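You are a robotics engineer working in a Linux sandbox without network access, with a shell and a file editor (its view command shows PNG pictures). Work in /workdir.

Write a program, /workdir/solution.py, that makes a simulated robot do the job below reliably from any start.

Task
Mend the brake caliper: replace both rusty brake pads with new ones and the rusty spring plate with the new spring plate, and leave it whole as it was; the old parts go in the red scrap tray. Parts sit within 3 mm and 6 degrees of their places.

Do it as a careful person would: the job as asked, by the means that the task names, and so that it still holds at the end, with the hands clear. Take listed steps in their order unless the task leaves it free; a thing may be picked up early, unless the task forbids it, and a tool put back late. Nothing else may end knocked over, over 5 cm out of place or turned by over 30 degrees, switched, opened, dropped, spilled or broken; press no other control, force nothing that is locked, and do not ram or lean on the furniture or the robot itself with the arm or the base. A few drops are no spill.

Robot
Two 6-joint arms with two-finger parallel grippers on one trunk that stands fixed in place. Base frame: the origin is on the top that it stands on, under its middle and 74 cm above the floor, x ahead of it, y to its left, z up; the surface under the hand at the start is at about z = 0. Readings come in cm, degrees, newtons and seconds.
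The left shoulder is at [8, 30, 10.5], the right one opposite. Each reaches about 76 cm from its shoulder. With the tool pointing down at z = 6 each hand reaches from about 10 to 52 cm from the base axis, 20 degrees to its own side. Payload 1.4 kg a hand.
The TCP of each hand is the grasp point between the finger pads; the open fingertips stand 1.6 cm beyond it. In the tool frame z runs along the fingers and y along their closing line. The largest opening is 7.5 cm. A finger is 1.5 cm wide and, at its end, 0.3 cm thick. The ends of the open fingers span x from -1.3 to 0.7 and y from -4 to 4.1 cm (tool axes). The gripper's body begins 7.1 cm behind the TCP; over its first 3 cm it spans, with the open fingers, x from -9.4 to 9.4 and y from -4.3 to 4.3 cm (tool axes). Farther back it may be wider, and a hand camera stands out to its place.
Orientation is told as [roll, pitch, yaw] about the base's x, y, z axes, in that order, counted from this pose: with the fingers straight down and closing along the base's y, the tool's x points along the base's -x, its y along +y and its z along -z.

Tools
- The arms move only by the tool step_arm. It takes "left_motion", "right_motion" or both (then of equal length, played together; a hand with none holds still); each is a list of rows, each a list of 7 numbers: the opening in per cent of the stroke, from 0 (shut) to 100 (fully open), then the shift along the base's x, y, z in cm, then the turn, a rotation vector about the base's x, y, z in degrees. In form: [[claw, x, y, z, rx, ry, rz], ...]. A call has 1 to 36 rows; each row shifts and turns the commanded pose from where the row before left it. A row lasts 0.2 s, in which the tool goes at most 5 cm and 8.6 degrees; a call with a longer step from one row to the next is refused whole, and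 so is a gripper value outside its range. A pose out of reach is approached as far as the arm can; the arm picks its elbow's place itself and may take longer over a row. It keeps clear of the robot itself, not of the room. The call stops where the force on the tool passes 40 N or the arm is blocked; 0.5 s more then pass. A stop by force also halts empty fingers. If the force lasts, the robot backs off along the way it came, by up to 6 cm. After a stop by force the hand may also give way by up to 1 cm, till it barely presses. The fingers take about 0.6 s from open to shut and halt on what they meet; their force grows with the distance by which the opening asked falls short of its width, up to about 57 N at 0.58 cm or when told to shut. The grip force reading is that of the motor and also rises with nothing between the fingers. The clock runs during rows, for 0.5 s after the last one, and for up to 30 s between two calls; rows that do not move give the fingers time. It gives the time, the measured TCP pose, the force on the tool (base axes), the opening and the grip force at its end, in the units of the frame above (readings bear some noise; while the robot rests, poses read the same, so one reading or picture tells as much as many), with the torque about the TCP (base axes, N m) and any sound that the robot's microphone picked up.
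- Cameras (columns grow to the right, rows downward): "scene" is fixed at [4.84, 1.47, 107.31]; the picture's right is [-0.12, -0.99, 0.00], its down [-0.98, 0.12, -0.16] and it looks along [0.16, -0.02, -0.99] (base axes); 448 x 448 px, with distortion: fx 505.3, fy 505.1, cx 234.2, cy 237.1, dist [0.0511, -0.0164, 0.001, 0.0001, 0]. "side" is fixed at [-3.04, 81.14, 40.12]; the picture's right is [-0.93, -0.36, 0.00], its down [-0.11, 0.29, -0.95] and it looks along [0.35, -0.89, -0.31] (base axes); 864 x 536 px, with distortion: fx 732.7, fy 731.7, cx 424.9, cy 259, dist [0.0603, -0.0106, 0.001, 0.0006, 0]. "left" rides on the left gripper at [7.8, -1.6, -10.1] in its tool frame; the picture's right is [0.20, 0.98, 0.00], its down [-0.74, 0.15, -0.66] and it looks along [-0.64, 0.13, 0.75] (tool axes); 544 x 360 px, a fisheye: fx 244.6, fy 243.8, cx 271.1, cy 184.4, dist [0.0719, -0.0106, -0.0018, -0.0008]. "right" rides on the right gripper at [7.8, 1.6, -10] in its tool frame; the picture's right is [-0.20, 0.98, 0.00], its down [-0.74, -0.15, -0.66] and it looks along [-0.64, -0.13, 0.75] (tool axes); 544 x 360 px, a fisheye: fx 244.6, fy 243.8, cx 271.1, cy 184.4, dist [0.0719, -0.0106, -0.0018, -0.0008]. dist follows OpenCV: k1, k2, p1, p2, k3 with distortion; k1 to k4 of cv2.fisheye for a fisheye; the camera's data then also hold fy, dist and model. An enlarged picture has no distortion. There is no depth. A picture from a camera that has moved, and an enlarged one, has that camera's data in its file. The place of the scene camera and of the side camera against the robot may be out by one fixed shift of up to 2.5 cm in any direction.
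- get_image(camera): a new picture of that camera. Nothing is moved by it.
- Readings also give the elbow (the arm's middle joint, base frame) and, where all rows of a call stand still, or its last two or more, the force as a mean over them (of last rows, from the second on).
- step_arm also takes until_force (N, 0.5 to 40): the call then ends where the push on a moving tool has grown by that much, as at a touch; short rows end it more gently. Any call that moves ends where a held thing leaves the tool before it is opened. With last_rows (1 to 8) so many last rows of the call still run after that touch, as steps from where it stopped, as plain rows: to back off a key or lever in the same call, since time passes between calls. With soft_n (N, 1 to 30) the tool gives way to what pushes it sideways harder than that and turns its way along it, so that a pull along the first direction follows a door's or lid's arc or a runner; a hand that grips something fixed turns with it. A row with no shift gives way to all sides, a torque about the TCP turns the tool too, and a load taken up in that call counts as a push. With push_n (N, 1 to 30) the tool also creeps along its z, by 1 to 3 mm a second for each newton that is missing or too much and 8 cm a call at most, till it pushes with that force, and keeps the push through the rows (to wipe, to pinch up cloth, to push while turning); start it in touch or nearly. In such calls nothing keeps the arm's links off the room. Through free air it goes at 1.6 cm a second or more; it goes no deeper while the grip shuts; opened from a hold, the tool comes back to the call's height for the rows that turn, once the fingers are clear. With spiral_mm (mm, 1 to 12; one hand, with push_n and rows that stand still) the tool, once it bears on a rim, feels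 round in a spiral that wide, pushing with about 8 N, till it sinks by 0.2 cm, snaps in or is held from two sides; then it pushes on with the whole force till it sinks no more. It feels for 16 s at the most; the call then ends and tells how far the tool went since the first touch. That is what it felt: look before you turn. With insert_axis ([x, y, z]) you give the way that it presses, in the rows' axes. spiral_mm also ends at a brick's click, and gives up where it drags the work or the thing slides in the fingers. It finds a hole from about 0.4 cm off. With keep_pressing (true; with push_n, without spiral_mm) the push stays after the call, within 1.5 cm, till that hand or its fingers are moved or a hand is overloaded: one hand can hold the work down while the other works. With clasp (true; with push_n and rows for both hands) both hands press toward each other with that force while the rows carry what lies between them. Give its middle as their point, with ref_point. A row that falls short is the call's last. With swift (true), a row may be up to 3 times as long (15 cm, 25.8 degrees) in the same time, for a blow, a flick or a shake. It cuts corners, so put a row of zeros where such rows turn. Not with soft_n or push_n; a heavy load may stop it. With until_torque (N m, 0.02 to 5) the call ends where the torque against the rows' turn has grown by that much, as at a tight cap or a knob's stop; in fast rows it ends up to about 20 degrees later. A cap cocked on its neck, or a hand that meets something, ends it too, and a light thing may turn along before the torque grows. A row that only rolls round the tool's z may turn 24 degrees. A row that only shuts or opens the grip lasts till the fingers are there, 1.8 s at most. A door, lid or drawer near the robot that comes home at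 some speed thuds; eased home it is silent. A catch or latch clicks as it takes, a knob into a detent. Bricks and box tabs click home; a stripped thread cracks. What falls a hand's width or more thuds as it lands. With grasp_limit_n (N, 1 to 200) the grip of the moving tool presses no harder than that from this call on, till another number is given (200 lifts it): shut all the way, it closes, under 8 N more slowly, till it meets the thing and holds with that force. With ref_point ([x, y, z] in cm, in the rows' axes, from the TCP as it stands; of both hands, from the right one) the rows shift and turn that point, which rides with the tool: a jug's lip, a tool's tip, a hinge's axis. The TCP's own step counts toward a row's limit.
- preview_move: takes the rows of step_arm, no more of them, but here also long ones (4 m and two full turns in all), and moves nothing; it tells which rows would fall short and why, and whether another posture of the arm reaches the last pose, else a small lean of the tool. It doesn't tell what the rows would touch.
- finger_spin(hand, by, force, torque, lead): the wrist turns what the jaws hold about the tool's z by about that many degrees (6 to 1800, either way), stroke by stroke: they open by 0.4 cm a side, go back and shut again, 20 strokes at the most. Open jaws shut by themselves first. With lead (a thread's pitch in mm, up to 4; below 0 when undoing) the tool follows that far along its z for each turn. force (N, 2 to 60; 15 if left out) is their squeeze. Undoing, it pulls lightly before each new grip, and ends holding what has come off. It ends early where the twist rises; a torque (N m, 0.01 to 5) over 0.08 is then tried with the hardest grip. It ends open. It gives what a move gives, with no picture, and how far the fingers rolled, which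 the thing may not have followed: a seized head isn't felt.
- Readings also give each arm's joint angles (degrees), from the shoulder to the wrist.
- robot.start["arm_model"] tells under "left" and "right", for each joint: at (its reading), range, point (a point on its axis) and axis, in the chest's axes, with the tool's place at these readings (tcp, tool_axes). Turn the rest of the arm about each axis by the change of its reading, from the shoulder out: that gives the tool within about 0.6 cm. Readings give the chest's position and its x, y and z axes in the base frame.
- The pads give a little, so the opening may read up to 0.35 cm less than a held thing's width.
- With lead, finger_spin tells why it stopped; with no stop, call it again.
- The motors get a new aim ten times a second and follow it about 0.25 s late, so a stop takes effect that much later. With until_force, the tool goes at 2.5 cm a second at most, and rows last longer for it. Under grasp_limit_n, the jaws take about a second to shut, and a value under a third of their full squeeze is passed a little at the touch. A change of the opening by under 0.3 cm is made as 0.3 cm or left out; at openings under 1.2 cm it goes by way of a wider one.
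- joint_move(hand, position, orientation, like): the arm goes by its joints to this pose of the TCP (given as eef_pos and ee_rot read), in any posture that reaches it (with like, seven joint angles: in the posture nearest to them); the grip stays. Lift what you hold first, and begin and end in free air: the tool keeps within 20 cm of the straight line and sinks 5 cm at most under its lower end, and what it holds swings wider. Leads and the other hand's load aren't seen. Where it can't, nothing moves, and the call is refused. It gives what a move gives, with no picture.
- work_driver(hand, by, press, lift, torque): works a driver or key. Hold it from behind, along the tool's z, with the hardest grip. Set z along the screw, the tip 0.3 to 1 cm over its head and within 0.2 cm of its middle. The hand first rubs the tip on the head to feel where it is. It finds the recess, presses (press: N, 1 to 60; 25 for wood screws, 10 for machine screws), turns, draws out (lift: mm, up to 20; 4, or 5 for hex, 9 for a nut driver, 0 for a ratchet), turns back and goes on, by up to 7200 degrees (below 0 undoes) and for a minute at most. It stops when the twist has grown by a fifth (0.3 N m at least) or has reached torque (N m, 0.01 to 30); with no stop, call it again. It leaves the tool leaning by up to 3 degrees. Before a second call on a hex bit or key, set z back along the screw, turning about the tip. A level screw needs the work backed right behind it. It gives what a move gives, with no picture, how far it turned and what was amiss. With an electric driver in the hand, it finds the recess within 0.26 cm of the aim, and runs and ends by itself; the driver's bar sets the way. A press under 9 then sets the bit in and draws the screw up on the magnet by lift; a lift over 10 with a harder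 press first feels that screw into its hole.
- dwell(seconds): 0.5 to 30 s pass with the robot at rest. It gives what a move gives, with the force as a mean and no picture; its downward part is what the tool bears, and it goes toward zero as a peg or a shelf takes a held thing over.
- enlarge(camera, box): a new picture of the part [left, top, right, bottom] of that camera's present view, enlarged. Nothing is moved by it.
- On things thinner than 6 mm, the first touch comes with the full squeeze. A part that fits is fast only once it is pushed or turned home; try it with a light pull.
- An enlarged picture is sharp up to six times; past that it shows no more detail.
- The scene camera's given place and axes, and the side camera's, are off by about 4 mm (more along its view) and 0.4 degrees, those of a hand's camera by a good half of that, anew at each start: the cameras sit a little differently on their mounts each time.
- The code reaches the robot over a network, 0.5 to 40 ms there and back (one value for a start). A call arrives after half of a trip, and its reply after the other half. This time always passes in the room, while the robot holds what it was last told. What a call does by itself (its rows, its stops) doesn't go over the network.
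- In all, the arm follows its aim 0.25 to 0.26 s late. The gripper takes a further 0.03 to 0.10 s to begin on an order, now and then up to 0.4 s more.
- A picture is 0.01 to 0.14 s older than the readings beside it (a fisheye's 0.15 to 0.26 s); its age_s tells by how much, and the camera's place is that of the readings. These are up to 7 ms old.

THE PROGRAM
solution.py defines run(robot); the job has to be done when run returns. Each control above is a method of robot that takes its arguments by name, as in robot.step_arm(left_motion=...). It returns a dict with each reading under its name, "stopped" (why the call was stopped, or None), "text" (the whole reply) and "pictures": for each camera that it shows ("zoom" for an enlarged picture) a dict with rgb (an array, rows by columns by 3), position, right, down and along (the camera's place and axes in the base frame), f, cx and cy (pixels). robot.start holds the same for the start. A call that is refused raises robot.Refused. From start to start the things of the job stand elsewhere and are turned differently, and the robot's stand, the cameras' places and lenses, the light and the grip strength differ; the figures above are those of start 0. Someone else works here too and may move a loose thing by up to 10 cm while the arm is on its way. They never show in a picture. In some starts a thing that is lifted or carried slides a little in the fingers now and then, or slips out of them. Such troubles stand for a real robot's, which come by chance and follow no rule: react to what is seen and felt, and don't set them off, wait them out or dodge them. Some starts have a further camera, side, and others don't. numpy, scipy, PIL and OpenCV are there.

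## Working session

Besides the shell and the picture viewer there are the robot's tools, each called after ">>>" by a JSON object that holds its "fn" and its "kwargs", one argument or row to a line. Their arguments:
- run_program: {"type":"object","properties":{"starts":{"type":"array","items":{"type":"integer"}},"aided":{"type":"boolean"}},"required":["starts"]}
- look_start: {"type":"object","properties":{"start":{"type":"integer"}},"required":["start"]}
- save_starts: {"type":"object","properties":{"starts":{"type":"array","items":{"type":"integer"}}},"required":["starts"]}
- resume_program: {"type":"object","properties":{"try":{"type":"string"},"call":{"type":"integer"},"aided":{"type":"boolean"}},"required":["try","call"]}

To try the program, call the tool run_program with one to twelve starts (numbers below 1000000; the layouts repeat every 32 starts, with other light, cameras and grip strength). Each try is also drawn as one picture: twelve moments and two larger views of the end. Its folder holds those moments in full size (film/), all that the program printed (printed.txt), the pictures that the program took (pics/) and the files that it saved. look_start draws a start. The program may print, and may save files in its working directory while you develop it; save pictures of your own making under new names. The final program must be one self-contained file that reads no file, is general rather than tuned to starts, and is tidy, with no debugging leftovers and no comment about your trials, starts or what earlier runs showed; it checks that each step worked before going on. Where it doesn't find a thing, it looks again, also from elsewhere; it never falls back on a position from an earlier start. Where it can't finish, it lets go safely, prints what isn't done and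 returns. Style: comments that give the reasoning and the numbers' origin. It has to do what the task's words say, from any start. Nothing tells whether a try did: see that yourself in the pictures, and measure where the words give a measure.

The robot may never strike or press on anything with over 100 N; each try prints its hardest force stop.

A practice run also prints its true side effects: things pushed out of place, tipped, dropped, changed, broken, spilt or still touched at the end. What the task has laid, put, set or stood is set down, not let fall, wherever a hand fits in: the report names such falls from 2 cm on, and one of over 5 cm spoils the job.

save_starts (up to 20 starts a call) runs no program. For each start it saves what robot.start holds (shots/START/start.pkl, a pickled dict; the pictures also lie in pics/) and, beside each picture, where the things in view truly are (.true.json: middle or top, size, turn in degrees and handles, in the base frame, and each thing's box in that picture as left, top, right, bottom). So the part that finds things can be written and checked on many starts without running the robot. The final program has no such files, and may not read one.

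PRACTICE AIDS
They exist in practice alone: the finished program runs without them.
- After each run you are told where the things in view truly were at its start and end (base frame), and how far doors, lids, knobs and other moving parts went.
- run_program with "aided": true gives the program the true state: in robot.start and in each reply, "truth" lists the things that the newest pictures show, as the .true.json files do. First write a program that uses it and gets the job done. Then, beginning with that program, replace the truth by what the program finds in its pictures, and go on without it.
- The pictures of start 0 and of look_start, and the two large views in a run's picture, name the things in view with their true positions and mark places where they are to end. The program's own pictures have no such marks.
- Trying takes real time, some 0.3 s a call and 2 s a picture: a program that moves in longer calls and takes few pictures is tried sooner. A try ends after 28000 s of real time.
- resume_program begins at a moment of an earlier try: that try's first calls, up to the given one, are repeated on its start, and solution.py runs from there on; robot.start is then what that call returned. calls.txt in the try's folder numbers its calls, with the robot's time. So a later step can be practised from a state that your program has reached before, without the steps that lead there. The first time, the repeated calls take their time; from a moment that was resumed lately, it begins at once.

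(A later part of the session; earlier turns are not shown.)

```bash
cd /workdir && cat src/d_things.py src/e_track.py src/f_chain.py src/g_arm.py
```

```text
# ---------------------------------------------------------------------------
# How the things lie and how they are held
# ---------------------------------------------------------------------------

TIP = 1.6  # the fingertips stand this far beyond the TCP
UP = np.array([0.0, 0.0, 1.0])
Grasp = collections.namedtuple("Grasp", "T thickness opening")  # T: the tool in the thing's frame


def tool(p, yaw, lean=0.0):
    """A tool pose: the hand camera looks along 'yaw', and the fingers lean that way."""
    return pose(p, rot((0, 0, yaw)) @ rot((0, -lean, 0)) @ DOWN)


def grasps(point, depth, yaws, leans, thickness, opening):
    """Grasps with the fingertips 'depth' beyond a point of the thing."""
    return [Grasp(tool(point, yaw, lean) @ move(z=depth - TIP), thickness, opening) for lean in leans for yaw in yaws]


def resting(shape, T, level=0.0):
    """Pose T, lifted or lowered until the shape touches that level."""
    return move(z=level - apply(T, shape.corners)[:, 2].min()) @ T


class Thing:
    """offset is its pose in its carrier, the thing that it sits in, or else on the bench; None while not known."""

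    rests = [np.eye(4)]               # how it can lie, the handiest way first
    twins = [np.eye(4), turn(z=180)]  # the turns that leave it as it was

    def __init__(self, name, shape, colour, carrier=None, offset=None, seat=None):
        self.name, self.shape, self.colour, self.points = name, shape, colour, shape.outline(0.7)
        self.carrier, self.offset, self.seat = carrier, offset, seat
        self.rests = [resting(shape, pose(-apply(T, shape.middle)) @ T) for T in self.rests]

    @property
    def T(self):
        if self.carrier is None:
            return self.offset
        return None if self.carrier.T is None else self.carrier.T @ self.offset

    def put(self, T, carrier=None):
        self.carrier, self.offset = carrier, T if carrier is None else inv(carrier.T) @ T

    def middle(self):
        return apply(self.T, self.shape.middle)


# Of a part: weight (N) is from the arm's sag; 'proper' grasps suit the caliper, 'makeshift' ones
# serve to move it from where no proper one can be had; lift is its straight way up from its seat.

class Pad(Thing):
    weight, lift = 2.5, 7.4
    rests, twins = [np.eye(4), turn(y=-90), turn(y=90)], [np.eye(4)]
    # On the faces of the tab, down to the height of the ears; or, when it lies flat, on the tab's edges.
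    proper = grasps((-PAD_PLATE / 2, 0, PAD_HEIGHT - 2.2), 0, (90, -90), (20, 25, 15, 30, 10), PAD_PLATE, 2.4)
    makeshift = (grasps((-PAD_PLATE / 2, 0, PAD_HEIGHT - 2.2), 0, (90, -90), (20, 5, 35, -10, -25), PAD_PLATE, 2.4)
                 + grasps((-PAD_PLATE / 2, 0, PAD_HEIGHT - 1.4), 0, (0, 180), (50, 65, 85, -50, -65, -85), PAD_TAB, 4.0))


class Spring(Thing):
    weight, lift = 0.4, 2.4
    rests = [np.eye(4), turn(y=108), turn(x=148.4)]  # upright, on its side, on the handle and a wing's end
    # On the handle. At a lean near 18 degrees the flared fingers have room between the pads' tabs.
    proper = grasps((0, 0, HANDLE_HEIGHT - 1.5), 0, (0, 180), (18, 22, 14), HANDLE_WIDTH, 2.8)
    makeshift = (grasps((0, 0, HANDLE_HEIGHT - 1.5), 0, (0,), (5, 30, -10, 45, -25, -40), HANDLE_WIDTH, 2.8)
                 + grasps((0, 0, HANDLE_HEIGHT - 1.5), 0, (90,), (15, 0, 30, -15, -30), 1.8, 3.2)
                 + grasps((0, 0, HANDLE_HEIGHT - 1), 0.5, (0,), (60, -60, 75, -75, 100, -100), HANDLE_WIDTH, 2.8))


class Pin(Thing):
    weight = 0.3
    rests, twins = [turn(y=-2.8)], [np.eye(4)]  # on the rim of its head and the end of its shaft
    # On the head, with the shaft under the camera; the bench keeps the fingertips from going deeper.
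    proper = grasps((1.4, 0, 0), 0.5, (0,), (7, 12), 2 * HEAD_RADIUS, 3.0)
    makeshift = (grasps((1.4, 0, 0), 0.4, (0, 180), (10, 25, -5, 40), 2 * HEAD_RADIUS, 3.0)
                 + grasps((-1.5, 0, 0), 0.25, (0, 180), (10, 25), 0.48, 2.4))


# ---------------------------------------------------------------------------
# Fitting shapes to pictures by their edges
# ---------------------------------------------------------------------------

def cast(things, dirs):
    """Depth, material and normal of what rays meet; things are (shape, pose in the camera's frame)."""
    depth, stuff, normal = np.full(len(dirs), np.inf), np.full(len(dirs), GREY), np.zeros((len(dirs), 3))
    for shape, T in things:
        d, plane = shape.cast(inv(T)[:3, 3], dirs @ T[:3, :3])
        hit = d < depth
        depth[hit], stuff[hit] = d[hit], shape.material[plane[hit]]
        normal[hit] = shape.planes[plane[hit], :3] @ T[:3, :3].T
    return depth, stuff, normal


class Edges:
    """Points along those edges of a shape that a picture should show."""

    def __init__(self, pic, shape, T, others=(), count=500):
        eye = inv(T)[:3, 3]
        facing = (shape.planes[:, :3] @ eye + shape.planes[:, 3] > 0)[shape.sides]
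        normals = shape.planes[shape.sides, :3]
        sharp = (normals[:, 0] * normals[:, 1]).sum(1) < 0.88
        ends = shape.ends[(facing[:, 0] != facing[:, 1]) | (facing.all(1) & sharp)]
        # Cut the edges finely, then thin the pieces in view out to an even spacing in the picture.
        a, b = shape.corners[ends[:, 0]], shape.corners[ends[:, 1]]
        length = np.linalg.norm(b - a, axis=1)
        away = max(norm(eye - shape.middle) - 0.5 * shape.radius, 6.0)
        pieces = np.ceil(length / max(3 * away / pic.f[0], 0.04)).astype(int)
        edge = np.repeat(np.arange(len(ends)), pieces)
        share = (np.arange(len(edge)) - np.repeat(np.cumsum(pieces) - pieces, pieces) + 0.5) / pieces[edge]
        step = (b - a)[edge]
        P = a[edge] + step * share[:, None]
        X = apply(T, P)
        uv = pic.pixels(X)
        tangent = pic.pixels(apply(T, P + step / pieces[edge, None])) - uv
        size = np.linalg.norm(tangent, axis=1) * (pic.inside(uv, 5) & (X[:, 2] > 1))
        spacing = max(size.sum() / (2.2 * count), 2.5)
        keep = np.flatnonzero(np.diff(np.floor(np.r_[0, np.cumsum(size)] / spacing)) > 0)
        P, X, uv, across = P[keep], X[keep], uv[keep], unit(tangent[keep, ::-1] * (1, -1))
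        # An edge shows where nothing hides it and the two sides of it differ.
        things, far = [(shape, T), *others], np.linalg.norm(X, axis=1)
        side = max(0.6, 0.02 * pic.f[0] / away)
        d0, s0, n0 = cast(things, pic.rays(uv - side * across))
        d1, s1, n1 = cast(things, pic.rays(uv + side * across))
        near = np.minimum(d0, d1)
        jump = np.maximum(d0, d1) > near + 0.5
        shows = (np.abs(near - far) < 0.1 + 5 * side * far / pic.f[0])
        shows &= jump | (s0 != s1) | ((n0 * n1).sum(1) < 0.88)
        self.P, self.uv, self.across = P[shows], uv[shows], across[shows]
        self.before, self.after = s0[shows], s1[shows]
        self.change = TINTS[self.after] - TINTS[self.before]
        self.spacing = spacing

    def strength(self, slope):
        """How well slopes (point, place, feature) across the edges suit the materials beside them."""
        hue = self.change[:, 1:]
        coloured = np.linalg.norm(hue, axis=1) > 0.25
        along = (slope[..., 1:] * unit(hue)[:, None].astype(np.float32)).sum(-1)
        light = np.abs(slope[..., 0])
        # Between colours, the hue must change the right way; elsewhere any change counts.
        by_hue = np.maximum(along + 0.25 * light, 0)
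        by_light = np.sqrt(light ** 2 + 0.3 * (slope[..., 1:] ** 2).sum(-1))
        return np.where(coloured[:, None], by_hue, 0.8 * by_light)

    def candidates(self, pic, reach, blur):
        """The offsets (pixels) and weights of the likely edges across each point."""
        step = max(0.5, blur / 2)
        at = np.arange(-np.ceil(reach / step) - 2, np.ceil(reach / step) + 3) * step
        line = self.uv[:, None] + at[None, :, None] * self.across[:, None]
        aside = (self.across[:, ::-1] * (1, -1) * min(0.33 * self.spacing, 3))[:, None]
        image = pic.features(blur)
        profile = sum(sample(image, line + k * aside) for k in (-1, 0, 1)) / 3
        s = self.strength((profile[:, 2:] - profile[:, :-2]) * (1.25 * (blur + 0.5) / step))
        left, mid, right = s[:, :-2], s[:, 1:-1], s[:, 2:]
        peak = (mid > left) & (mid >= right) & pic.inside(line[:, 2:-2], 1)
        offset = at[2:-2] + step * 0.5 * (left - right) / np.minimum(left - 2 * mid + right, -1e-9)
        weight = np.where(peak, mid ** 2 / (mid ** 2 + 0.12 ** 2), 0)
        best = np.argsort(-weight, axis=1)[:, :6]
        return np.take_along_axis(np.where(peak, offset, 0), best, 1), np.take_along_axis(weight, best, 1)

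    def rates(self, pic, T):
        """Pixels by which each edge goes across itself per unit of the six shifts and turns of pose T."""
        base = pic.pixels(apply(T, self.P))
        moved = [pic.pixels(apply(T @ twist(d), self.P)) - base for d in np.eye(6) * 0.01]
        return np.stack([(m * self.across).sum(1) for m in moved], 1) / 0.01

    def best_shift(self, pic, reach, blur):
        """The shift in the picture that lays the most edges on seen ones."""
        image, across = pic.features(blur), self.across.astype(np.float32)
        gx, gy = (cv2.Sobel(image, cv2.CV_32F, k, 1 - k) * (0.31 * (blur + 0.5)) for k in (1, 0))
        a = np.arange(-np.ceil(reach / blur), np.ceil(reach / blur) + 1) * blur
        shifts = np.stack(np.meshgrid(a, a), -1).reshape(-1, 2)
        uv = self.uv[:, None] + shifts
        s = self.strength(sample(gx, uv) * across[:, :1, None] + sample(gy, uv) * across[:, 1:, None]) ** 2
        score = (s / (s + 0.15 ** 2) * pic.inside(uv)).mean(0)
        return shifts[score.argmax()], score.max()


def doubt(sizes, about=np.eye(4)):
    """The covariance of a pose whose shifts and turns have these doubts in the frame 'about' of its own."""
    R, A = about[:3, :3], np.zeros((6, 6))
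    A[:3, :3] = A[3:, 3:] = R
    A[:3, 3:] = np.radians(np.cross(about[:3, 3], R.T).T)
    return A @ np.diag(np.square(sizes)) @ A.T


class Fit:
    """A shape's pose T, as fitted to a picture from a guess.

    slack: how far off (cm) the guess may be. prior: the covariance of the guess in the shape's own
    six shifts and turns. others: (shape, pose) of what may hide it or lie behind it.
    score is the share of its edges that the picture shows; spread the covariance of the pose.
    """

    def __init__(self, pic, shape, guess, others, slack, prior):
        self.T, self.score, self.count, self.spread = guess, 0.0, 0, prior
        first = T = inv(pic.T) @ guess
        others = [(s, inv(pic.T) @ M) for s, M in others]
        scale = pic.f[0] / norm(apply(T, shape.middle))
        finest = max(1.0, 0.025 * scale)  # the models are true to about 0.025 cm
        width, stiffness = max(0.5 * slack * scale, finest), np.linalg.inv(self.spread)
        if width > 4 * finest:
            edges, blur = Edges(pic, shape, T, others, 300), max(1.5, width / 8)
            if len(edges.P) < 12:
                return
            shift, _ = edges.best_shift(pic, 2 * width, blur)
            middle = edges.P.mean(0)
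            rate = (pic.pixels(apply(T, middle + 0.01 * np.eye(3))) - pic.pixels(apply(T, middle))).T / 0.01
            gain = self.spread[:3, :3] @ rate.T
            T = T @ pose(gain @ np.linalg.solve(rate @ gain + np.eye(2), shift))
            width = max(3 * blur, 2 * finest)
        for w in np.geomspace(width, finest, 2 + int(2 * np.log(width / finest))):
            edges = Edges(pic, shape, T, others, 800)
            if len(edges.P) < 12:
                return
            offset, weight = edges.candidates(pic, 2.5 * w, round(max(0.7, w / 3), 1))
            J, x, strayed = edges.rates(pic, T), np.zeros(6), gap(np.eye(4), inv(first) @ T)
            for k in range(6):
                like = weight * np.exp(-0.5 * ((offset - (J @ x)[:, None]) / (w * (1 - 0.07 * k))) ** 2)
                total = like.sum(1)
                seen = (like * offset).sum(1) / (total + 1e-9)
                belief = total / (total + 0.15) / (10 * w * w)  # some ten neighbours err together
                H = J.T @ (J * belief[:, None]) + stiffness
                x = np.linalg.solve(H, J.T @ (belief * seen) - stiffness @ strayed)
            T = T @ twist(x)
        self.T, self.score, self.count, self.spread = pic.T @ T, like.max(1).mean(), len(J), np.linalg.inv(H)


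# ---------------------------------------------------------------------------
# An arm's geometry
# ---------------------------------------------------------------------------

JOINTS = [0, 1, 3, 4, 5, 6]  # the third of the seven readings is no joint


def read_pose(reply, side):
    R = Rotation.from_euler("xyz", reply[side + "_ee_rot"], degrees=True).as_matrix()
    return pose(reply[side + "_eef_pos"], R @ DOWN)


class Chain:
    def __init__(self, start, side):
        model, chest = start["arm_model"][side], pose(start["chest position"], square(np.array(start["chest axes"]).T))
        self.home = np.array(model["at"])[JOINTS]
        self.low, self.high = np.array(model["range"])[JOINTS].T
        self.points = apply(chest, np.array(model["point"])[JOINTS])
        self.axes = unit(np.array(model["axis"])[JOINTS]) @ chest[:3, :3].T
        self.rest = chest @ pose(model["tcp"], square(np.array(model["tool_axes"]).T))
        self.base = self.points[0]

    def mounted(self, M, zero):
        """The same arm on a mount that is off by M, with joints that read less than they are by 'zero'."""
        other = copy.copy(self)
        other.points, other.axes, other.rest = apply(M, self.points), self.axes @ M[:3, :3].T, M @ self.rest
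        other.low, other.high = self.low + zero, self.high + zero
        return other

    def walk(self, q):
        """The tool's pose, and each joint's point and axis, at joint angles q."""
        R, p, points, axes = np.eye(3), np.zeros(3), [], []
        for point, axis, angle in zip(self.points, self.axes, q - self.home):
            points.append(R @ point + p)
            axes.append(R @ axis)
            R = R @ rot(axis * angle)
            p = points[-1] - R @ point
        return pose(p, R) @ self.rest, np.array(points), np.array(axes)

    def forward(self, q):
        return self.walk(q)[0]

    def margin(self, q):
        return np.minimum(q - self.low, self.high - q).min()

    def solve(self, T, q=None):
        """Joint angles for pose T, and their least distance from a limit (very low if out of reach)."""
        if q is None:
            q = self.home.copy()
            to, was = T[:3, 3] - 24 * T[:3, 2] - self.base, self.rest[:3, 3] - self.base
            q[0] += np.degrees(np.arctan2(to[1], to[0]) - np.arctan2(was[1], was[0])) * self.axes[0, 2]
        q = np.array(q, float)
        for _ in range(30):
            F, points, axes = self.walk(q)
            d = gap(F, T)
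            miss = np.r_[d[:3], 20 * np.radians(d[3:])]  # a radian counts as the hand's length
            if norm(miss) < 0.005:
                q -= 360 * np.round((q - (self.low + self.high) / 2) / 360)
                return q, self.margin(q)
            J = np.vstack([np.cross(axes, F[:3, 3] - points).T, 20 * axes.T])
            step = np.degrees(np.linalg.solve(J.T @ J + 0.3 * np.eye(6), J.T @ miss))
            q += step * min(1, 30 / np.abs(step).max())
        return q, -90.0


# ---------------------------------------------------------------------------
# The working arm: its calibration and its moves
# ---------------------------------------------------------------------------

class Trouble(Exception):
    """A step did not go as meant."""


STROKE = 7.5
# Degrees by which friction keeps each joint behind its aim; the aim leads by as much.
LAG = np.array([0.09, 0.19, 0.17, 0.6, 0.6, 0.63])
# Degrees by which the play in its gear keeps each link behind its motor.
PLAY = np.array([0.13, 0.03, 0.02, 0.01, 0.06, 0.05])
# Degrees per N m by which each motor stays behind its aim, and by which each link stays behind its motor.
YIELD = 1 / np.array([5.3, 5.3, 5.3, 0.24, 0.24, 0.24])
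FLEX = np.array([0.07, 0.07, 0.07, 0.26, 0.3, 0.3])
# The unknowns of the calibration, and their doubt before the first picture: the joints' zeros,
# the give of the outer four per N m of weight, the arm's mount, the camera's mount, and the
# x, y and yaw of the caliper, which is bolted down and so serves as the yardstick.
ZERO, GIVE, MOUNT, EYE, MARK = slice(0, 6), slice(6, 10), slice(10, 16), slice(16, 22), slice(22, 25)
DOUBT = np.array([1.5, 1.5, 1.5, 2.5, 2.5, 2.5, 0.15, 0.25, 0.3, 0.3, 0.7, 0.7, 0.7, 1, 1, 0.5,
                  0.2, 0.25, 0.3, 0.22, 0.22, 0.22, 5, 5, 10])


class Arm:
    """Poses and joint angles given to and by this class are the true ones, not the readings."""

    def __init__(self, robot, side):
        self.robot, self.side = robot, side
        self.chain, self.real = Chain(robot.start, side), Chain(robot.start, side)
        self.error, self.doubt = np.zeros(25), np.diag(DOUBT ** 2)
        self.error[GIVE] = 0.1, 0.4, 0.5, 0.8
        self.drift, self.effort, self.heading = np.zeros(6), np.zeros(6), np.zeros(6)
        self.burden, self.opening, self.rested, self.aligned = (0.0, np.zeros(3)), STROKE, True, False
        self.take(robot.start)
        self.aim = read_pose(robot.start, side)
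        self.lens = Picture(robot.start["pictures"][side])
        self.eye = inv(self.aim) @ self.lens.T

    def locate(self, read):
        self.reading = self.chain.solve(read, self.reading)[0]
        self.q = self.reading + self.bend(self.reading, self.error)
        self.T = self.real.forward(self.q)

    def take(self, reply):
        self.reading = np.array(reply[self.side + "_joint angles"])[JOINTS]
        self.locate(read_pose(reply, self.side))
        self.width = reply[self.side + "_finger_gap"]
        self.force = np.array(reply[self.side + "_ft_force"])
        self.text = reply["text"]

    # -- calibration

    def torque(self, q):
        """What the motors exert beyond the arm's own weight; burden is a held thing's weight and its middle."""
        T, points, axes = self.chain.walk(q)
        return self.effort + np.cross(axes, apply(T, self.burden[1]) - points)[:, 2] * self.burden[0] / 100

    def bend(self, q, error):
        """True less read joint angles."""
        T, points, axes = self.chain.walk(q)
        # Rough middles and masses (kg) of the forearm, the two wrist motors and the hand.
        middles = np.array([(points[2] + points[3]) / 2, points[3], points[4], T[:3, 3] - 11 * T[:3, 2]])
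        weights = np.outer([0.9, 0.4, 0.35, 0.8], (0, 0, -0.1))
        load = [axes[j] @ np.cross(middles[j - 2:] - points[j], weights[j - 2:]).sum(0) for j in range(2, 6)]
        return error[ZERO] + np.r_[0, 0, error[GIVE] * load] - FLEX * self.torque(q) - PLAY * self.heading

    def camera(self, error):
        q = self.reading + self.bend(self.reading, error)
        return twist(error[MOUNT]) @ self.chain.forward(q) @ self.eye @ twist(error[EYE])

    def learn(self, pic, fit, is_mark):
        """A Kalman step from a fit of the caliper, or of a thing that stands level on the bench."""
        seen = inv(pic.T) @ fit.T
        level = flat(*fit.T[:2, 3], yaw_of(fit.T))

        def miss(error):
            return gap(np.eye(4), inv(flat(*error[MARK]) if is_mark else level) @ self.camera(error) @ seen)

        # The model is not exact, so what was learnt in other postures counts for a little less.
        self.doubt[ZERO, ZERO] += np.diag(np.square(0.1 * LAG))
        r = miss(self.error)
        J = np.stack([miss(self.error + 0.01 * d) - r for d in np.eye(25)], 1) / 0.01
        # Play in the joints leaves about 0.04 cm and 0.15 degrees unexplained.
        noise = fit.spread + np.diag(np.square([0.04] * 3 + [0.15] * 3))
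        if not is_mark:
            noise += np.diag([1e4, 1e4, 0, 0, 0, 1e4])
        weight = np.linalg.inv(J @ self.doubt @ J.T + noise)
        if r @ weight @ r > 60:  # far beyond chance for six numbers: a wrong fit
            return False
        gain = self.doubt @ J.T @ weight
        self.error, self.doubt = self.error - gain @ r, self.doubt - gain @ J @ self.doubt
        self.real = self.chain.mounted(twist(self.error[MOUNT]), self.error[ZERO])
        self.locate(self.chain.forward(self.reading))
        pic.T = self.camera(self.error)
        fit.T = pic.T @ seen
        return True

    def picture(self, points=None):
        if not self.rested:  # the soft joints creep on, and a picture is a quarter of a second old
            self.take(self.robot.dwell(seconds=0.7))
            self.rested = True
        pic = shoot(self.robot, self.side, self.lens, self.camera(self.error), points)
        self.locate(pic.T @ inv(self.eye))
        pic.T = self.camera(self.error)
        return pic

    # -- moves

    def send(self, steps):
        rows = [[100 * self.opening / STROKE, *map(float, d)] for d in steps]
        for i in range(0, len(rows), 36):
            reply = self.robot.step_arm(**{self.side + "_motion": rows[i:i + 36]})
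            self.take(reply)
            self.rested = False
            if reply["stopped"]:
                self.aim, self.effort = read_pose(reply, self.side), np.zeros(6)
                self.locate(self.aim)
                raise Trouble(f"the move was stopped: {reply['stopped']}")

    def jaws(self, opening):
        self.opening = opening
        self.send([np.zeros(6)])

    def play(self, path, rest=0, effort=np.zeros(6)):
        """Go through joint angles, a row each, and rest for some rows; effort is torque to exert besides."""
        steps, last, travel, self.effort = [], self.q, np.zeros(6), effort
        for q in path:
            travel = np.clip(travel + q - last, -0.4, 0.4)
            self.heading = np.clip(self.heading + (q - last) / 0.15, -1, 1)
            lead = LAG * np.tanh(travel / 0.2) + self.drift + YIELD * self.torque(q)
            aim = self.chain.forward(q - self.bend(q, self.error) + lead)
            d = gap(self.aim, aim)
            n = int(max(norm(d[:3]) / 4.9, norm(d[3:]) / 8.5)) + 1
            steps += [d / n] * n
            self.aim, last = aim, q
        self.send(steps + [np.zeros(6)] * rest)

    def sail(self, path, rest=0):
        """Play a path through free air; its miss at the end is partly lasting, and is allowed for from then on."""
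        self.play(path, rest)
        if norm(gap(self.real.forward(path[-1]), self.T)[:3]) > 1.5:  # more than friction and sag explain
            raise Trouble("something is in the way")
        self.drift = np.clip(self.drift + 0.35 * (path[-1] - self.q), -1, 1)

    def bear(self, R, force, point):
        """Exert a pure force at a point of the tool, from where it is, while holding its axes at R.

        The wrist is so soft that a plain lead of the aim would tip the hand by a degree a newton.
        """
        at = apply(self.T, point)
        q = self.angles(pose(at - R @ point, R))
        _, points, axes = self.real.walk(q)
        self.play([q], rest=1, effort=np.cross(axes, at - points) @ force / 100)

    def angles(self, T, near=None):
        q, margin = self.real.solve(T, self.q if near is None else near)
        if margin < 0.5:
            raise Trouble("a pose is out of reach")
        return q

    def glide(self, *goals, pace=1.0, rest=0):
        """Straight lines through poses, at about 'pace' cm a row."""
        path, last = [self.q], self.T
        for goal in goals:
            d = gap(last, goal)
            n = int(max(norm(d[:3]), norm(d[3:]) / 3) / pace) + 1
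            for k in range(1, n + 1):
                path.append(self.angles(nudge(last, d * k / n), path[-1]))
            last = goal
        self.sail(path[1:], rest)

    def travel(self, corners, pace):
        """Straight lines in joint space, starting and ending gently."""
        corners = np.array([self.q, *corners])
        length = np.r_[0, np.cumsum(np.abs(np.diff(corners, axis=0) * (1.3, 1.3, 1, 1, 1, 0.6)).max(1) + 1e-6)]
        n = int(length[-1] / pace) + 3
        at = np.cumsum(np.minimum(np.minimum(np.arange(1, n + 1), np.arange(n, 0, -1)), 3))
        self.sail(np.stack([np.interp(at / at[-1] * length[-1], length, c) for c in corners.T], 1), rest=1)

    def settle(self, goal, tolerance=0.1, point=(0, 0, 0)):
        """In free air, go to a pose, and correct until a point that rides with the tool is where it should be."""
        for _ in range(5):
            self.glide(goal)
            if norm(apply(goal, point) - apply(self.T, point)) < tolerance and norm(gap(goal, self.T)[3:]) < 0.7:
                break

    def push(self, start, shift, step, give):
        """Go from a pose along a line, a step a call; stop where the tool stays behind by more than 'give'."""
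        n = int(np.ceil(norm(shift) / step))
        for k in range(1, n + 1):
            goal = pose(np.multiply(shift, k / n)) @ start
            self.play([self.angles(goal)])
            if gap(self.T, goal)[:3] @ unit(shift) > give:
                return False
        return True

    def drive(self, R, point, way, length, force):
        """Move a point of the tool along 'way' against a tight fit, with a force that grows until it yields.

        It ends after 'length', at a snap or at the most force that the soft wrist can lead by, and
        tells how far the point has gone.
        """
        start, gone = apply(self.T, point), 0.0
        for _ in range(40):
            self.bear(R, force * way, point)
            step = (apply(self.T, point) - start) @ way - gone
            gone += step
            if gone > length or force > 27 or "snap" in self.text or "pop" in self.text:
                break
            force = max(1.0, force + (2 if step < 0.08 else 2.5 * (0.45 - step)))
        return gone, force
```

```bash
cd /workdir && cat src/h_plan.py src/i_find.py src/i_sight.py src/j_hand.py
```

```text
# ---------------------------------------------------------------------------
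# Keeping clear
# ---------------------------------------------------------------------------

FINGER_POINTS = [finger.outline(0.4) for finger in FINGERS]
PALM_POINTS = np.vstack([PALM.outline(1.5), CAMERA.outline(1.5)])


def hand_shapes(T, width):
    """What of the hand can hide things from its camera."""
    return [(FINGERS[0], T @ move(y=width / 2)), (FINGERS[1], T @ move(y=-width / 2)), (PALM, T)]


def rod(a, b, radius):
    """A solid around a line, for the robot's own links."""
    ball = radius * unit([v for v in itertools.product((-1, 0, 1), repeat=3) if any(v)])
    return [(GREY, np.vstack([ball + a, ball + b]))]


def arm_shape(arm):
    T, joints, _ = arm.real.walk(arm.q)
    line = [joints[0] * (1, 1, 0), *joints[1:], T[:3, 3]]
    return Shape(sum((rod(a, b, 6) for a, b in zip(line, line[1:])), []))


TRUNK = Shape(rod((0, 0, 0), (0, 0, 5), 6.5) + rod((0, 0, 0), (0, 0, 100), 3))  # a foot with a pole on it


def distance(P, radius, obstacles, enough):
    """The least distance of balls at P from the obstacles, counted up to 'enough'."""
    least = enough
    for shape, T in obstacles:
        local = (P - T[:3, 3]) @ T[:3, :3]
        near = np.maximum(shape.low - local, local - shape.high).max(1) - radius < least
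        if near.any():
            least = min(least, (shape.distance(local[near]) - radius[near]).min())
    return least


class Planner:
    """Where the working arm may go among the things whose places are known."""

    def __init__(self, arm, things):
        self.arm, self.things, self.fixed = arm, things, [(TRUNK, np.eye(4))]
        self.held, self.grip = None, None  # the thing in the hand, and its pose in the tool's frame

    def obstacles(self, *without):
        known = [t for t in self.things if t.T is not None and t is not self.held and t not in without]
        return [(t.shape, t.T) for t in known] + self.fixed

    def room(self, q, width, obstacles, load=None, enough=3.0):
        """The least distance of the arm, and of points that it carries, from the obstacles, the bench and itself."""
        T, joints, axes = self.arm.real.walk(q)
        hand = [FINGER_POINTS[0] + (0, width / 2, 0), FINGER_POINTS[1] - (0, width / 2, 0), PALM_POINTS]
        hand = apply(T, np.vstack(hand + ([] if load is None else [load])))
        # The links are 8 cm thick; the wrist's yaw motor stands out along its axis.
        links = np.vstack([np.linspace(joints[1], joints[2], 6)[2:], np.linspace(joints[2], joints[3], 7),
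                           joints[4] + 1.5 * axes[4]])
        P, radius = np.vstack([hand, links]), np.r_[np.zeros(len(hand)), np.full(len(links), 4.5)]
        own = np.vstack([np.linspace(joints[1], joints[2], 7), joints[0] - (0, 0, 3), joints[0]])
        itself = cdist(hand[::3], own).min() - 5.0
        bench = (P[:, 2] - radius).min() + 0.3  # its height is known well, so fingertips may come close
        return distance(P, radius, obstacles, min(enough, itself, bench))

    def allows(self, poses, width, without=(), load=None, room=0.3, margin=3.0):
        """Whether the arm reaches all these poses, that far from its joints' limits and from the other things."""
        qs = []
        for T in poses:
            q, spare = self.arm.real.solve(T, qs[-1] if qs else None)
            if spare < margin:
                return False
            qs.append(q)
        obstacles = self.obstacles(*without)
        return all(self.room(q, width, obstacles, load, room) >= room for q in qs)

    def load(self):
        return None if self.held is None else apply(self.grip, self.held.points)

    def bearing(self, p):
        to = np.asarray(p)[:2] - self.arm.real.base[:2]
        return np.degrees(np.arctan2(to[1], to[0]))

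    def raised(self, q, height, radius=0.0):
        """Joint angles with the tool at least that high and far out, leaning outward as far as the wrist needs."""
        T = self.arm.real.forward(q)
        heading, out = rot((0, 0, self.bearing(T[:3, 3]))), max(radius - norm(T[:2, 3] - self.arm.real.base[:2]), 0)
        if T[2, 3] >= height and out == 0:
            return q
        for lean in range(0, 50, 7):
            up = pose((*T[:2, 3], max(height, T[2, 3])) + out * heading[:, 0], rot(-lean * heading[:, 1]) @ T[:3, :3])
            solved, margin = self.arm.real.solve(up, q)
            if margin > 3:
                return solved
        return None

    def route(self, goal):
        """Corners of a free way to joint angles 'goal'; it goes up, over and down."""
        start, width, load, obstacles = self.arm.q, self.arm.opening, self.load(), self.obstacles()
        width = max(width, self.arm.width)
        ends = [self.room(q, width, obstacles, load) for q in (start, goal)]
        low = min(self.arm.real.forward(q)[2, 3] for q in (start, goal))
        far = norm(gap(self.arm.T, self.arm.real.forward(goal))[:2]) > 8
        # Long ways lead over the tallest loose things (9.2 cm), as these may have been moved.
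        level = 12 + (2 if load is None else max(2, load[:, 2].max())) if far else low
        best, best_spare = None, -1.5
        for radius, height in itertools.product((0, 22, 28), level + np.array([0, 3, 6, 10, 14])):
            corners = [start, self.raised(start, height, radius), self.raised(goal, height, radius), goal]
            if any(q is None for q in corners):
                continue
            qs = np.vstack([np.linspace(a, b, int(np.abs(b - a).max() / 2.5) + 2) for a, b in zip(corners, corners[1:])])
            P = np.array([self.arm.real.forward(q)[:3, 3] for q in qs])
            # Near its ends a way cannot have more room than the ends have.
            wanted = np.minimum(2.0, np.minimum(*[end + 0.25 * np.linalg.norm(P - p, axis=1) - 0.3
                                                  for end, p in zip(ends, P[[0, -1]])]))
            room = np.array([self.room(q, width, obstacles, load, 2.0) for q in qs])
            if (room >= wanted - 1e-6).all():
                return corners[1:]
            if (room - wanted).min() > best_spare and (room > np.minimum(wanted - 0.2, 0.3)).all():
                best, best_spare = corners[1:], (room - wanted).min()
        if best is None:
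            raise Trouble("no free way was found")
        return best

    def eased(self, T, point=None, axis=None):
        """Pose T, tipped about a point (and a level axis) no more than the wrist needs to reach it."""
        point = T[:3, 3] if point is None else point
        outward = -rot((0, 0, self.bearing(point)))[:, 1]
        axis = outward if axis is None else axis * np.sign(axis @ outward)
        for angle in range(0, 41, 4):
            tipped = pose(point) @ turn(*angle * axis) @ pose(-point) @ T
            if self.arm.real.solve(tipped)[1] > 4:
                return tipped
        return T

    def go(self, T):
        q, margin = self.arm.real.solve(T)
        if margin < 0.5:
            raise Trouble("a pose is out of reach")
        self.arm.travel(self.route(q), pace=7 if self.held is None else 5)

    def vantage(self, target, away, spin=0, out=22, aside=0):
        """A free pose that has the target 'away' cm beyond the fingers, where the camera sees it well."""
        for more, less, farther in [(0, 1, 0), (8, 1, 0), (0, 0.7, 2), (16, 0.7, 0), (8, 0.4, 4), (25, 0.4, 4), (-10, 0, 4),
                                    (15, 0, 8), (35, 0, 8)]:
            R = rot((0, 0, self.bearing(target))) @ rot((aside * less, -out - more, 0)) @ rot((0, 0, spin * less)) @ DOWN
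            T = pose(target - (away + farther) * R[:, 2], R)
            q, margin = self.arm.real.solve(T)
            if margin > 4 and self.room(q, STROKE, self.obstacles(), self.load()) > 2.5:
                return T
        return None


# ---------------------------------------------------------------------------
# Searching a picture
# ---------------------------------------------------------------------------

CELL = 0.5  # the bench is mapped in cells of this size, as far as the arms reach
GRID = np.stack(np.meshgrid(np.arange(0, 78, CELL), np.arange(-66, 66, CELL), indexing="ij"), -1)


def mean_over(values, size):
    return ndimage.uniform_filter(values.astype(np.float32), int(size / CELL), mode="constant")


class TopView:
    """What a picture shows at a height above each cell of the bench, where no known thing is in the way."""

    def __init__(self, pic, height, known):
        X = apply(inv(pic.T), np.dstack([GRID, np.full(GRID.shape[:2], height)]))
        uv, self.seen = pic.pixels(X), X[..., 2] > 1
        self.seen &= pic.inside(uv)
        self.seen[self.seen] = np.isinf(cast([(s, inv(pic.T) @ T) for s, T in known], unit(X[self.seen]))[0])
        self.seen = ndimage.binary_erosion(self.seen, iterations=2)
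        image = pic.features(1.0)
        slope = np.hypot(*(cv2.Sobel(image[..., 0], cv2.CV_32F, k, 1 - k) / 8 for k in (0, 1)))
        # The bench fills most of the view; it is grey and its blotches and shadows have soft edges.
        look = sample(image, uv)
        look -= np.median(look[self.seen], axis=0) if self.seen.any() else 0
        self.hue, self.sharp = look[..., 1:], sample(cv2.dilate(slope, np.ones((3, 3))), uv) > 0.04
        self.grey = np.linalg.norm(self.hue, axis=-1) < 0.2
        self.bare = self.seen & self.grey & ~self.sharp & (np.abs(look[..., 0]) < 0.5)

    def seeds(self, colour, size):
        """Places, the likeliest first, where something of that colour and size stands on bare bench."""
        if colour == STEEL:
            match = self.sharp & self.grey
        else:  # shade takes much of a colour's strength, but leaves its hue
            hue = TINTS[colour, 1:]
            match = (unit(self.hue) @ unit(hue) > 0.93) & (self.hue @ hue > 0.35 * hue @ hue)
        amount = mean_over(mean_over(match * self.seen, size), size / 2)
        peaks = (amount == ndimage.maximum_filter(amount, int(1.5 * size / CELL))) & (amount > 0.03)
        merit = amount * mean_over(self.bare, 2 * size + 6) / (mean_over(self.seen, 2 * size + 6) + 0.05)
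        return GRID[peaks][np.argsort(-merit[peaks])]


def sweep(pic, shape, rests, spot, others, slack, prior):
    """The best fit of a shape that rests, in one of these poses and turned any way, within 'slack' of a spot."""
    to_camera, options = inv(pic.T), []
    hiding = [(s, to_camera @ T) for s, T in others]
    for rest in rests:
        middle = np.r_[spot, apply(rest, shape.middle)[2]]
        scale = pic.f[0] / norm(middle - pic.T[:3, 3])
        for yaw in np.arange(0, 360, 60 / shape.radius):  # a step moves the shape's rim by a centimetre
            T = flat(*spot, yaw) @ rest
            edges = Edges(pic, shape, to_camera @ T, hiding, 120)
            if len(edges.P) > 25:
                shift, score = edges.best_shift(pic, slack * scale, round(max(1.0, 0.2 * scale), 1))
                moved = pic.on_level(pic.project(middle) + shift, middle[2]) - middle
                options.append((-score, len(options), pose(moved) @ T))
    fits = [Fit(pic, shape, T, others, 0.5, doubt(prior, inv(T) @ pose(apply(T, shape.middle))))
            for _, _, T in sorted(options)[:5]]
    return max(fits, key=lambda fit: fit.score, default=None)
# ---------------------------------------------------------------------------
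# Looking
# ---------------------------------------------------------------------------

# Where an arm looks over the bench from: its bearing, and how far the camera is turned, both toward the other arm.
LOOKOUTS = [(-20, 80), (55, -80), (25, 0), (10, 80), (20, -80), (65, 0), (-20, 0), (50, 80), (-40, -80)]
SEEN_AT = {YELLOW: 5, BLUE: 4, RED: 2, RUST: 1, STEEL: 1}  # about the height of what shows a thing's colour
SEEN = 0.3  # a right fit has 0.4 to 0.7 of its edges in the picture, a wrong one up to about 0.25


class Eyes:
    """An arm with its camera, the fixed cameras, and what they have shown of the things; the caliper is the first."""

    def __init__(self, robot, side, things):
        self.arm, self.things, self.caliper = Arm(robot, side), things, things[0]
        self.plan = Planner(self.arm, things)
        self.stands = [Stand(robot, name) for name in ("scene", "side") if name in robot.start["pictures"]]
        self.bare = np.zeros(GRID.shape[:2], bool)  # where the bench was seen to be free

    def look_out(self, bearing, spin):
        """Go to a pose near the arm's foot that is higher than all things on the bench."""
        inward = -np.sign(self.arm.real.base[1])
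        self.plan.go(flat(*self.arm.real.base[:2], inward * bearing) @ tool((22, 0, 28), 0, 32) @ turn(z=-inward * spin))

    def park(self):
        self.look_out(-52, 0)

    def around(self, *sought):
        """All else that may show in a picture."""
        if self.plan.held:
            self.plan.held.put(self.arm.T @ self.plan.grip)
        others = [(t.shape, t.T) for t in self.things if t not in sought and t.T is not None]
        return others + hand_shapes(self.arm.T, self.arm.width)

    def picture(self, thing, margin=0.0):
        self.around()
        box = block(GREY, *zip(thing.shape.low - margin, thing.shape.high + margin))[0][1]
        return self.arm.picture(apply(thing.T, box if margin else thing.shape.corners))

    def fit(self, pic, thing, slack, prior, guess=None):
        return Fit(pic, thing.shape, thing.T if guess is None else guess, self.around(thing), slack, prior)

    def sweep_at(self, camera, thing, spot, slack):
        """The best fit of a thing, with what sits in it, that rests any way near a spot."""
        riders = [t for t in self.things if t.carrier is thing]
        shape = Shape(thing.shape.solids + sum((placed(t.shape.solids, t.offset) for t in riders), []))
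        reach = (slack + 0.8 * shape.radius) * np.array([-1, 1])
        pic = camera.picture(block(GREY, spot[0] + reach, spot[1] + reach, (0, shape.high[2]))[0][1])
        prior = [1, 1, 0.3, 0.6, 0.6, 6] if camera.aligned else [2, 2, 1.5, 3, 3, 6]
        return sweep(pic, shape, thing.rests, spot, self.around(thing, *riders), slack, prior)

    # -- things whose places are nearly known

    def sight_caliper(self, slack=0.25):
        """Set the arm's calibration right by a look at the caliper; gives the picture if that worked."""
        caliper, guess = self.caliper, self.caliper.T
        if slack > 2:
            rough = self.sweep_at(self.arm, caliper, guess[:2, 3], 2 * slack)
            guess = min((rough.T @ M for M in caliper.twins), key=lambda T: norm(gap(T, caliper.T)[3:])) if rough else guess
        pic = self.picture(caliper, slack if slack > 1 else 0)
        fit = self.fit(pic, caliper, min(slack, 1.5), doubt([slack] * 3 + [3 * slack] * 3, move(z=6)), guess)
        if fit.score < SEEN or fit.count < 200 or not self.arm.learn(pic, fit, True):
            return None
        change = flat(*self.arm.error[MARK]) @ inv(caliper.T)
        for thing in self.things:
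            if thing.carrier is None and thing.T is not None:
                thing.put(change @ thing.T)
        return pic

    def sight(self, thing, slack):
        """Set right the place of a thing that rests on something level; tells whether it is there."""
        pic = self.picture(thing, slack) if thing.shape.radius < 15 else self.arm.picture()
        fit = self.fit(pic, thing, slack, doubt([slack, slack, 0.15, 0.5, 0.5, 8], inv(thing.T) @ pose(thing.middle())))
        if fit.score > SEEN:
            thing.put(fit.T, thing.carrier)
        return fit.score > SEEN

    def sight_held(self):
        """Set right how the held thing lies in the fingers, between which it can slide and swivel."""
        thing, pinch = self.plan.held, move(z=1.0)
        pic, fits = self.picture(thing, 0.5), []
        prior = doubt([0.3, 0.03, 0.3, 0.2, 5, 0.2], inv(self.plan.grip) @ pinch)
        for angle in (0, 8, -8, 16, -16, 24, -24):
            guess = self.arm.T @ pinch @ turn(y=angle) @ inv(pinch) @ self.plan.grip
            fits.append(self.fit(pic, thing, 0.25 if angle == 0 else 0.6, prior, guess))
            if fits[0].score > 0.45:
                break
        fit = max(fits, key=lambda f: f.score)
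        if fit.score > SEEN:
            self.plan.grip = inv(self.arm.T) @ fit.T
        return fit.score > SEEN

    # -- things whose places are not known

    def views(self):
        """The cameras to search with, in turn; the arm moves on before each of its views."""
        self.park()
        yield from self.stands
        for lookout in LOOKOUTS:
            try:
                self.look_out(*lookout)
            except Trouble:
                continue
            yield self.arm

    def seek(self, *things, least=1):
        """Find things on the bench, in view after view, and note on the way where the bench is bare."""
        for thing in things:
            thing.put(None)
        for count, camera in enumerate(self.views(), 1):
            pic = camera.picture()
            robot = self.plan.fixed + ([] if camera is self.arm else [(arm_shape(self.arm), np.eye(4))])
            for thing in (t for t in things if t.T is None):
                size = 1.1 * thing.shape.radius
                for spot in TopView(pic, SEEN_AT[thing.colour], self.around() + robot).seeds(thing.colour, size)[:3]:
                    fit = self.sweep_at(camera, thing, spot, 2 + 0.45 * size)
                    if fit and fit.score > SEEN + 0.05:
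                        thing.put(fit.T)
                        break
            if camera.aligned:
                self.bare |= TopView(pic, 0, self.around() + robot).bare
            if count >= least and all(t.T is not None for t in things):
                return
        missing = [t.name for t in things if t.T is None]
        if missing:
            raise Trouble("not found: " + ", ".join(missing))

    # -- calibration

    def calibrate(self):
        """Learn the errors of the arm and the fixed cameras from views of the caliper, and where the pins' heads are."""
        views = [(18, 0, 22, 0), (15, -50, 25, 15), (13, -95, 28, 0), (13, -40, 45, -15), (13, 40, 45, 15),
                 (13, 95, 28, 0), (13, 50, 25, -20), (11, 0, 15, 0), (12, 0, 25, 30), (12, 0, 25, -30)]
        caliper, good, heads = self.caliper, 0, np.zeros(2)
        self.arm.error[MARK] = *caliper.T[:2, 3], yaw_of(caliper.T)
        caliper.put(flat(*self.arm.error[MARK]))
        for view in views:
            T = self.plan.vantage(apply(caliper.T, (0, 0, 5)), *view)
            if T is not None:
                self.plan.go(T)
                pic = self.sight_caliper([3, 1.5, 1.5, 1.2, 0.6][min(good, 4)])
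                good += pic is not None
                for k, M in enumerate(caliper.twins if pic else []):
                    others = [(caliper.shape, caliper.T), *hand_shapes(self.arm.T, self.arm.width)]
                    fit = Fit(pic, HEADS, caliper.T @ M, others, 0.1, doubt([0.05] * 3 + [0.2] * 3))
                    heads[k] += (fit.score - SEEN) * fit.count
        if good < 6:
            raise Trouble("the arm could not be calibrated on the caliper")
        self.arm.error[MARK][2] += 180 * heads.argmax()
        caliper.put(flat(*self.arm.error[MARK]))
        self.arm.aligned = True
        self.park()
        for stand in self.stands:
            fit = self.sweep_at(stand, caliper, caliper.T[:2, 3], 6)
            stand.aligned = bool(fit and fit.score > SEEN)
            if stand.aligned:
                stand.shift = pose(apply(caliper.T, (0, 0, 5)) - apply(fit.T, (0, 0, 5)))
        self.stands = [stand for stand in self.stands if stand.aligned]


# ---------------------------------------------------------------------------
# Taking hold, setting down and letting go
# ---------------------------------------------------------------------------

def first(options, what):
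    for option in options:
        return option
    raise Trouble(f"there is no room to {what}")


class Hand(Eyes):
    def at(self, T):
        """The tool's pose that has the held thing at T."""
        return T @ inv(self.plan.grip)

    def held_pose(self):
        return self.arm.T @ self.plan.grip

    def close_on(self, thing, grasp, way):
        """Come in to a grasp from the shift 'way' off it, and shut."""
        arm, goal = self.arm, thing.T @ grasp.T
        arm.settle(pose(way) @ goal, 0.12)
        if not arm.push(arm.T, goal[:3, 3] - arm.T[:3, 3], 1.5, 0.4):
            raise Trouble(f"the fingers met something at the {thing.name}")
        arm.jaws(0)
        if not grasp.thickness - 0.35 < arm.width < grasp.thickness + 0.15:  # the finger pads give a little
            arm.jaws(grasp.opening)
            raise Trouble(f"the fingers missed the {thing.name}")
        # Shutting centres the thing and lays its faces on the fingers; the rest of the miss stays.
        off = gap(np.eye(4), inv(arm.T) @ goal) * (1, 0, 1, 0, 1, 0)
        self.plan.held, self.plan.grip = thing, twist(off) @ inv(grasp.T)
        arm.burden = thing.weight, apply(self.plan.grip, thing.shape.middle)

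    def let_go(self, opening, way):
        """Open and draw back by the shift 'way'."""
        self.plan.held, self.arm.burden = None, (0.0, np.zeros(3))
        self.arm.jaws(opening)
        self.arm.glide(self.plan.eased(pose(way) @ self.arm.T))

    def rise(self, height):
        """Straight up, feeling for a catch; where the wrist must tip, it does so in the plane of the caliper's pads."""
        start, n = self.arm.T, int(np.ceil(height / 0.8))
        for k in range(1, n + 1):
            goal = self.plan.eased(move(z=height * k / n) @ start, axis=self.caliper.T[:3, 0])
            self.arm.play([self.arm.angles(goal)])
            if goal[2, 3] - self.arm.T[2, 3] > 0.7:
                raise Trouble("the hand is caught")

    # -- on the bench

    def holds(self, thing, T, options):
        """Those of the grasps by which the thing can be taken from pose T, each with the twin of T that it needs."""
        for grasp, twin in itertools.product(options, thing.twins):
            goal = T @ twin @ grasp.T
            if goal[2, 2] < -0.6 and self.plan.allows([goal, move(z=2.6) @ goal], grasp.opening, [thing]):
                yield T @ twin, grasp

    def pick(self, thing, T, grasp):
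        self.arm.opening = grasp.opening
        thing.put(T, thing.carrier)
        self.plan.go(self.plan.eased(move(z=4.5) @ T @ grasp.T))
        if not self.sight(thing, 1.0):
            raise Trouble(f"the {thing.name} is not where it was")
        self.close_on(thing, grasp, 2.6 * UP)
        self.rise(3)

    def clearings(self, thing):
        """Places within easy reach where the bench is bare, the roomiest first."""
        spots, share = GRID[::6, ::6].reshape(-1, 2), mean_over(self.bare, 13)[::6, ::6].ravel()
        keep = (np.abs(np.linalg.norm(spots - self.arm.real.base[:2], axis=1) - 31) < 6) & (share > 0.8)
        obstacles = self.plan.obstacles(thing)
        merit = [distance(np.array([(*p, 1)]), np.zeros(1), obstacles, 11) + 20 * bare - 0.05 * norm(p - self.caliper.T[:2, 3])
                 for p, bare in zip(spots[keep], share[keep])]
        return spots[keep][np.argsort(merit)[::-1]]

    def places(self, thing, grip, rest, wanted):
        """Where the thing, held so, can be set down in that resting pose, and then be taken by a wanted grasp."""
        upright = rest @ inv(grip)
        if upright[2, 2] > -0.6:
            return
        for spot in self.clearings(thing)[:8]:
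            facing = self.plan.bearing(spot) - np.degrees(np.arctan2(-upright[1, 0], -upright[0, 0]))
            for more in (0, 30, -30, 60, -60, 90, -90, 120, -120, 150, -150, 180):
                T = flat(*spot, facing + more) @ rest
                poses = [move(z=z) @ T @ inv(grip) for z in (0.5, 3)]
                if (self.plan.allows(poses, 4, [thing], apply(grip, thing.points), margin=6)
                        and (not wanted or any(True for _ in self.holds(thing, T, wanted)))):
                    yield T

    def set_down(self, place):
        arm, thing = self.arm, self.plan.held
        self.plan.go(move(z=3) @ self.at(place))
        self.sight_held()
        goal = self.at(place)
        goal = move(z=max(0.15 - apply(goal, FINGER_POINTS[0])[:, 2].min(), 0.05)) @ goal
        arm.settle(move(z=1) @ goal, 0.15)
        arm.push(move(z=1) @ goal, -UP, 0.5, 0.4)
        thing.put(place)
        self.let_go(arm.width + 1.4, 5 * UP)
        if not self.sight(thing, 1.5):
            raise Trouble(f"the {thing.name} did not stay where it was put")

    def lay_down(self, wanted=()):
        thing = self.plan.held
        self.set_down(first((T for rest in thing.rests for T in self.places(thing, self.plan.grip, rest, wanted)),
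                            f"lay the {thing.name} down"))

    def fetch(self, thing, wanted):
        """Take a thing up by a wanted grasp; where none can be had, set the thing down in a handier way first."""
        for _ in range(3):
            for T, grasp in self.holds(thing, thing.T, wanted):
                return self.pick(thing, T, grasp)
            now = np.argmax([rest[2, :3] @ (thing.T @ twin)[2, :3] for rest in thing.rests for twin in thing.twins])
            handier = thing.rests[:max(now // len(thing.twins), 1)]
            T, grasp, place = first(((T, grasp, place) for rest in handier
                                     for T, grasp in self.holds(thing, thing.T, thing.makeshift)
                                     for place in self.places(thing, inv(grasp.T), rest, wanted if rest is handier[0] else ())),
                                    f"reach the {thing.name}")
            self.pick(thing, T, grasp)
            self.set_down(place)
        raise Trouble(f"the {thing.name} could not be turned right")
```

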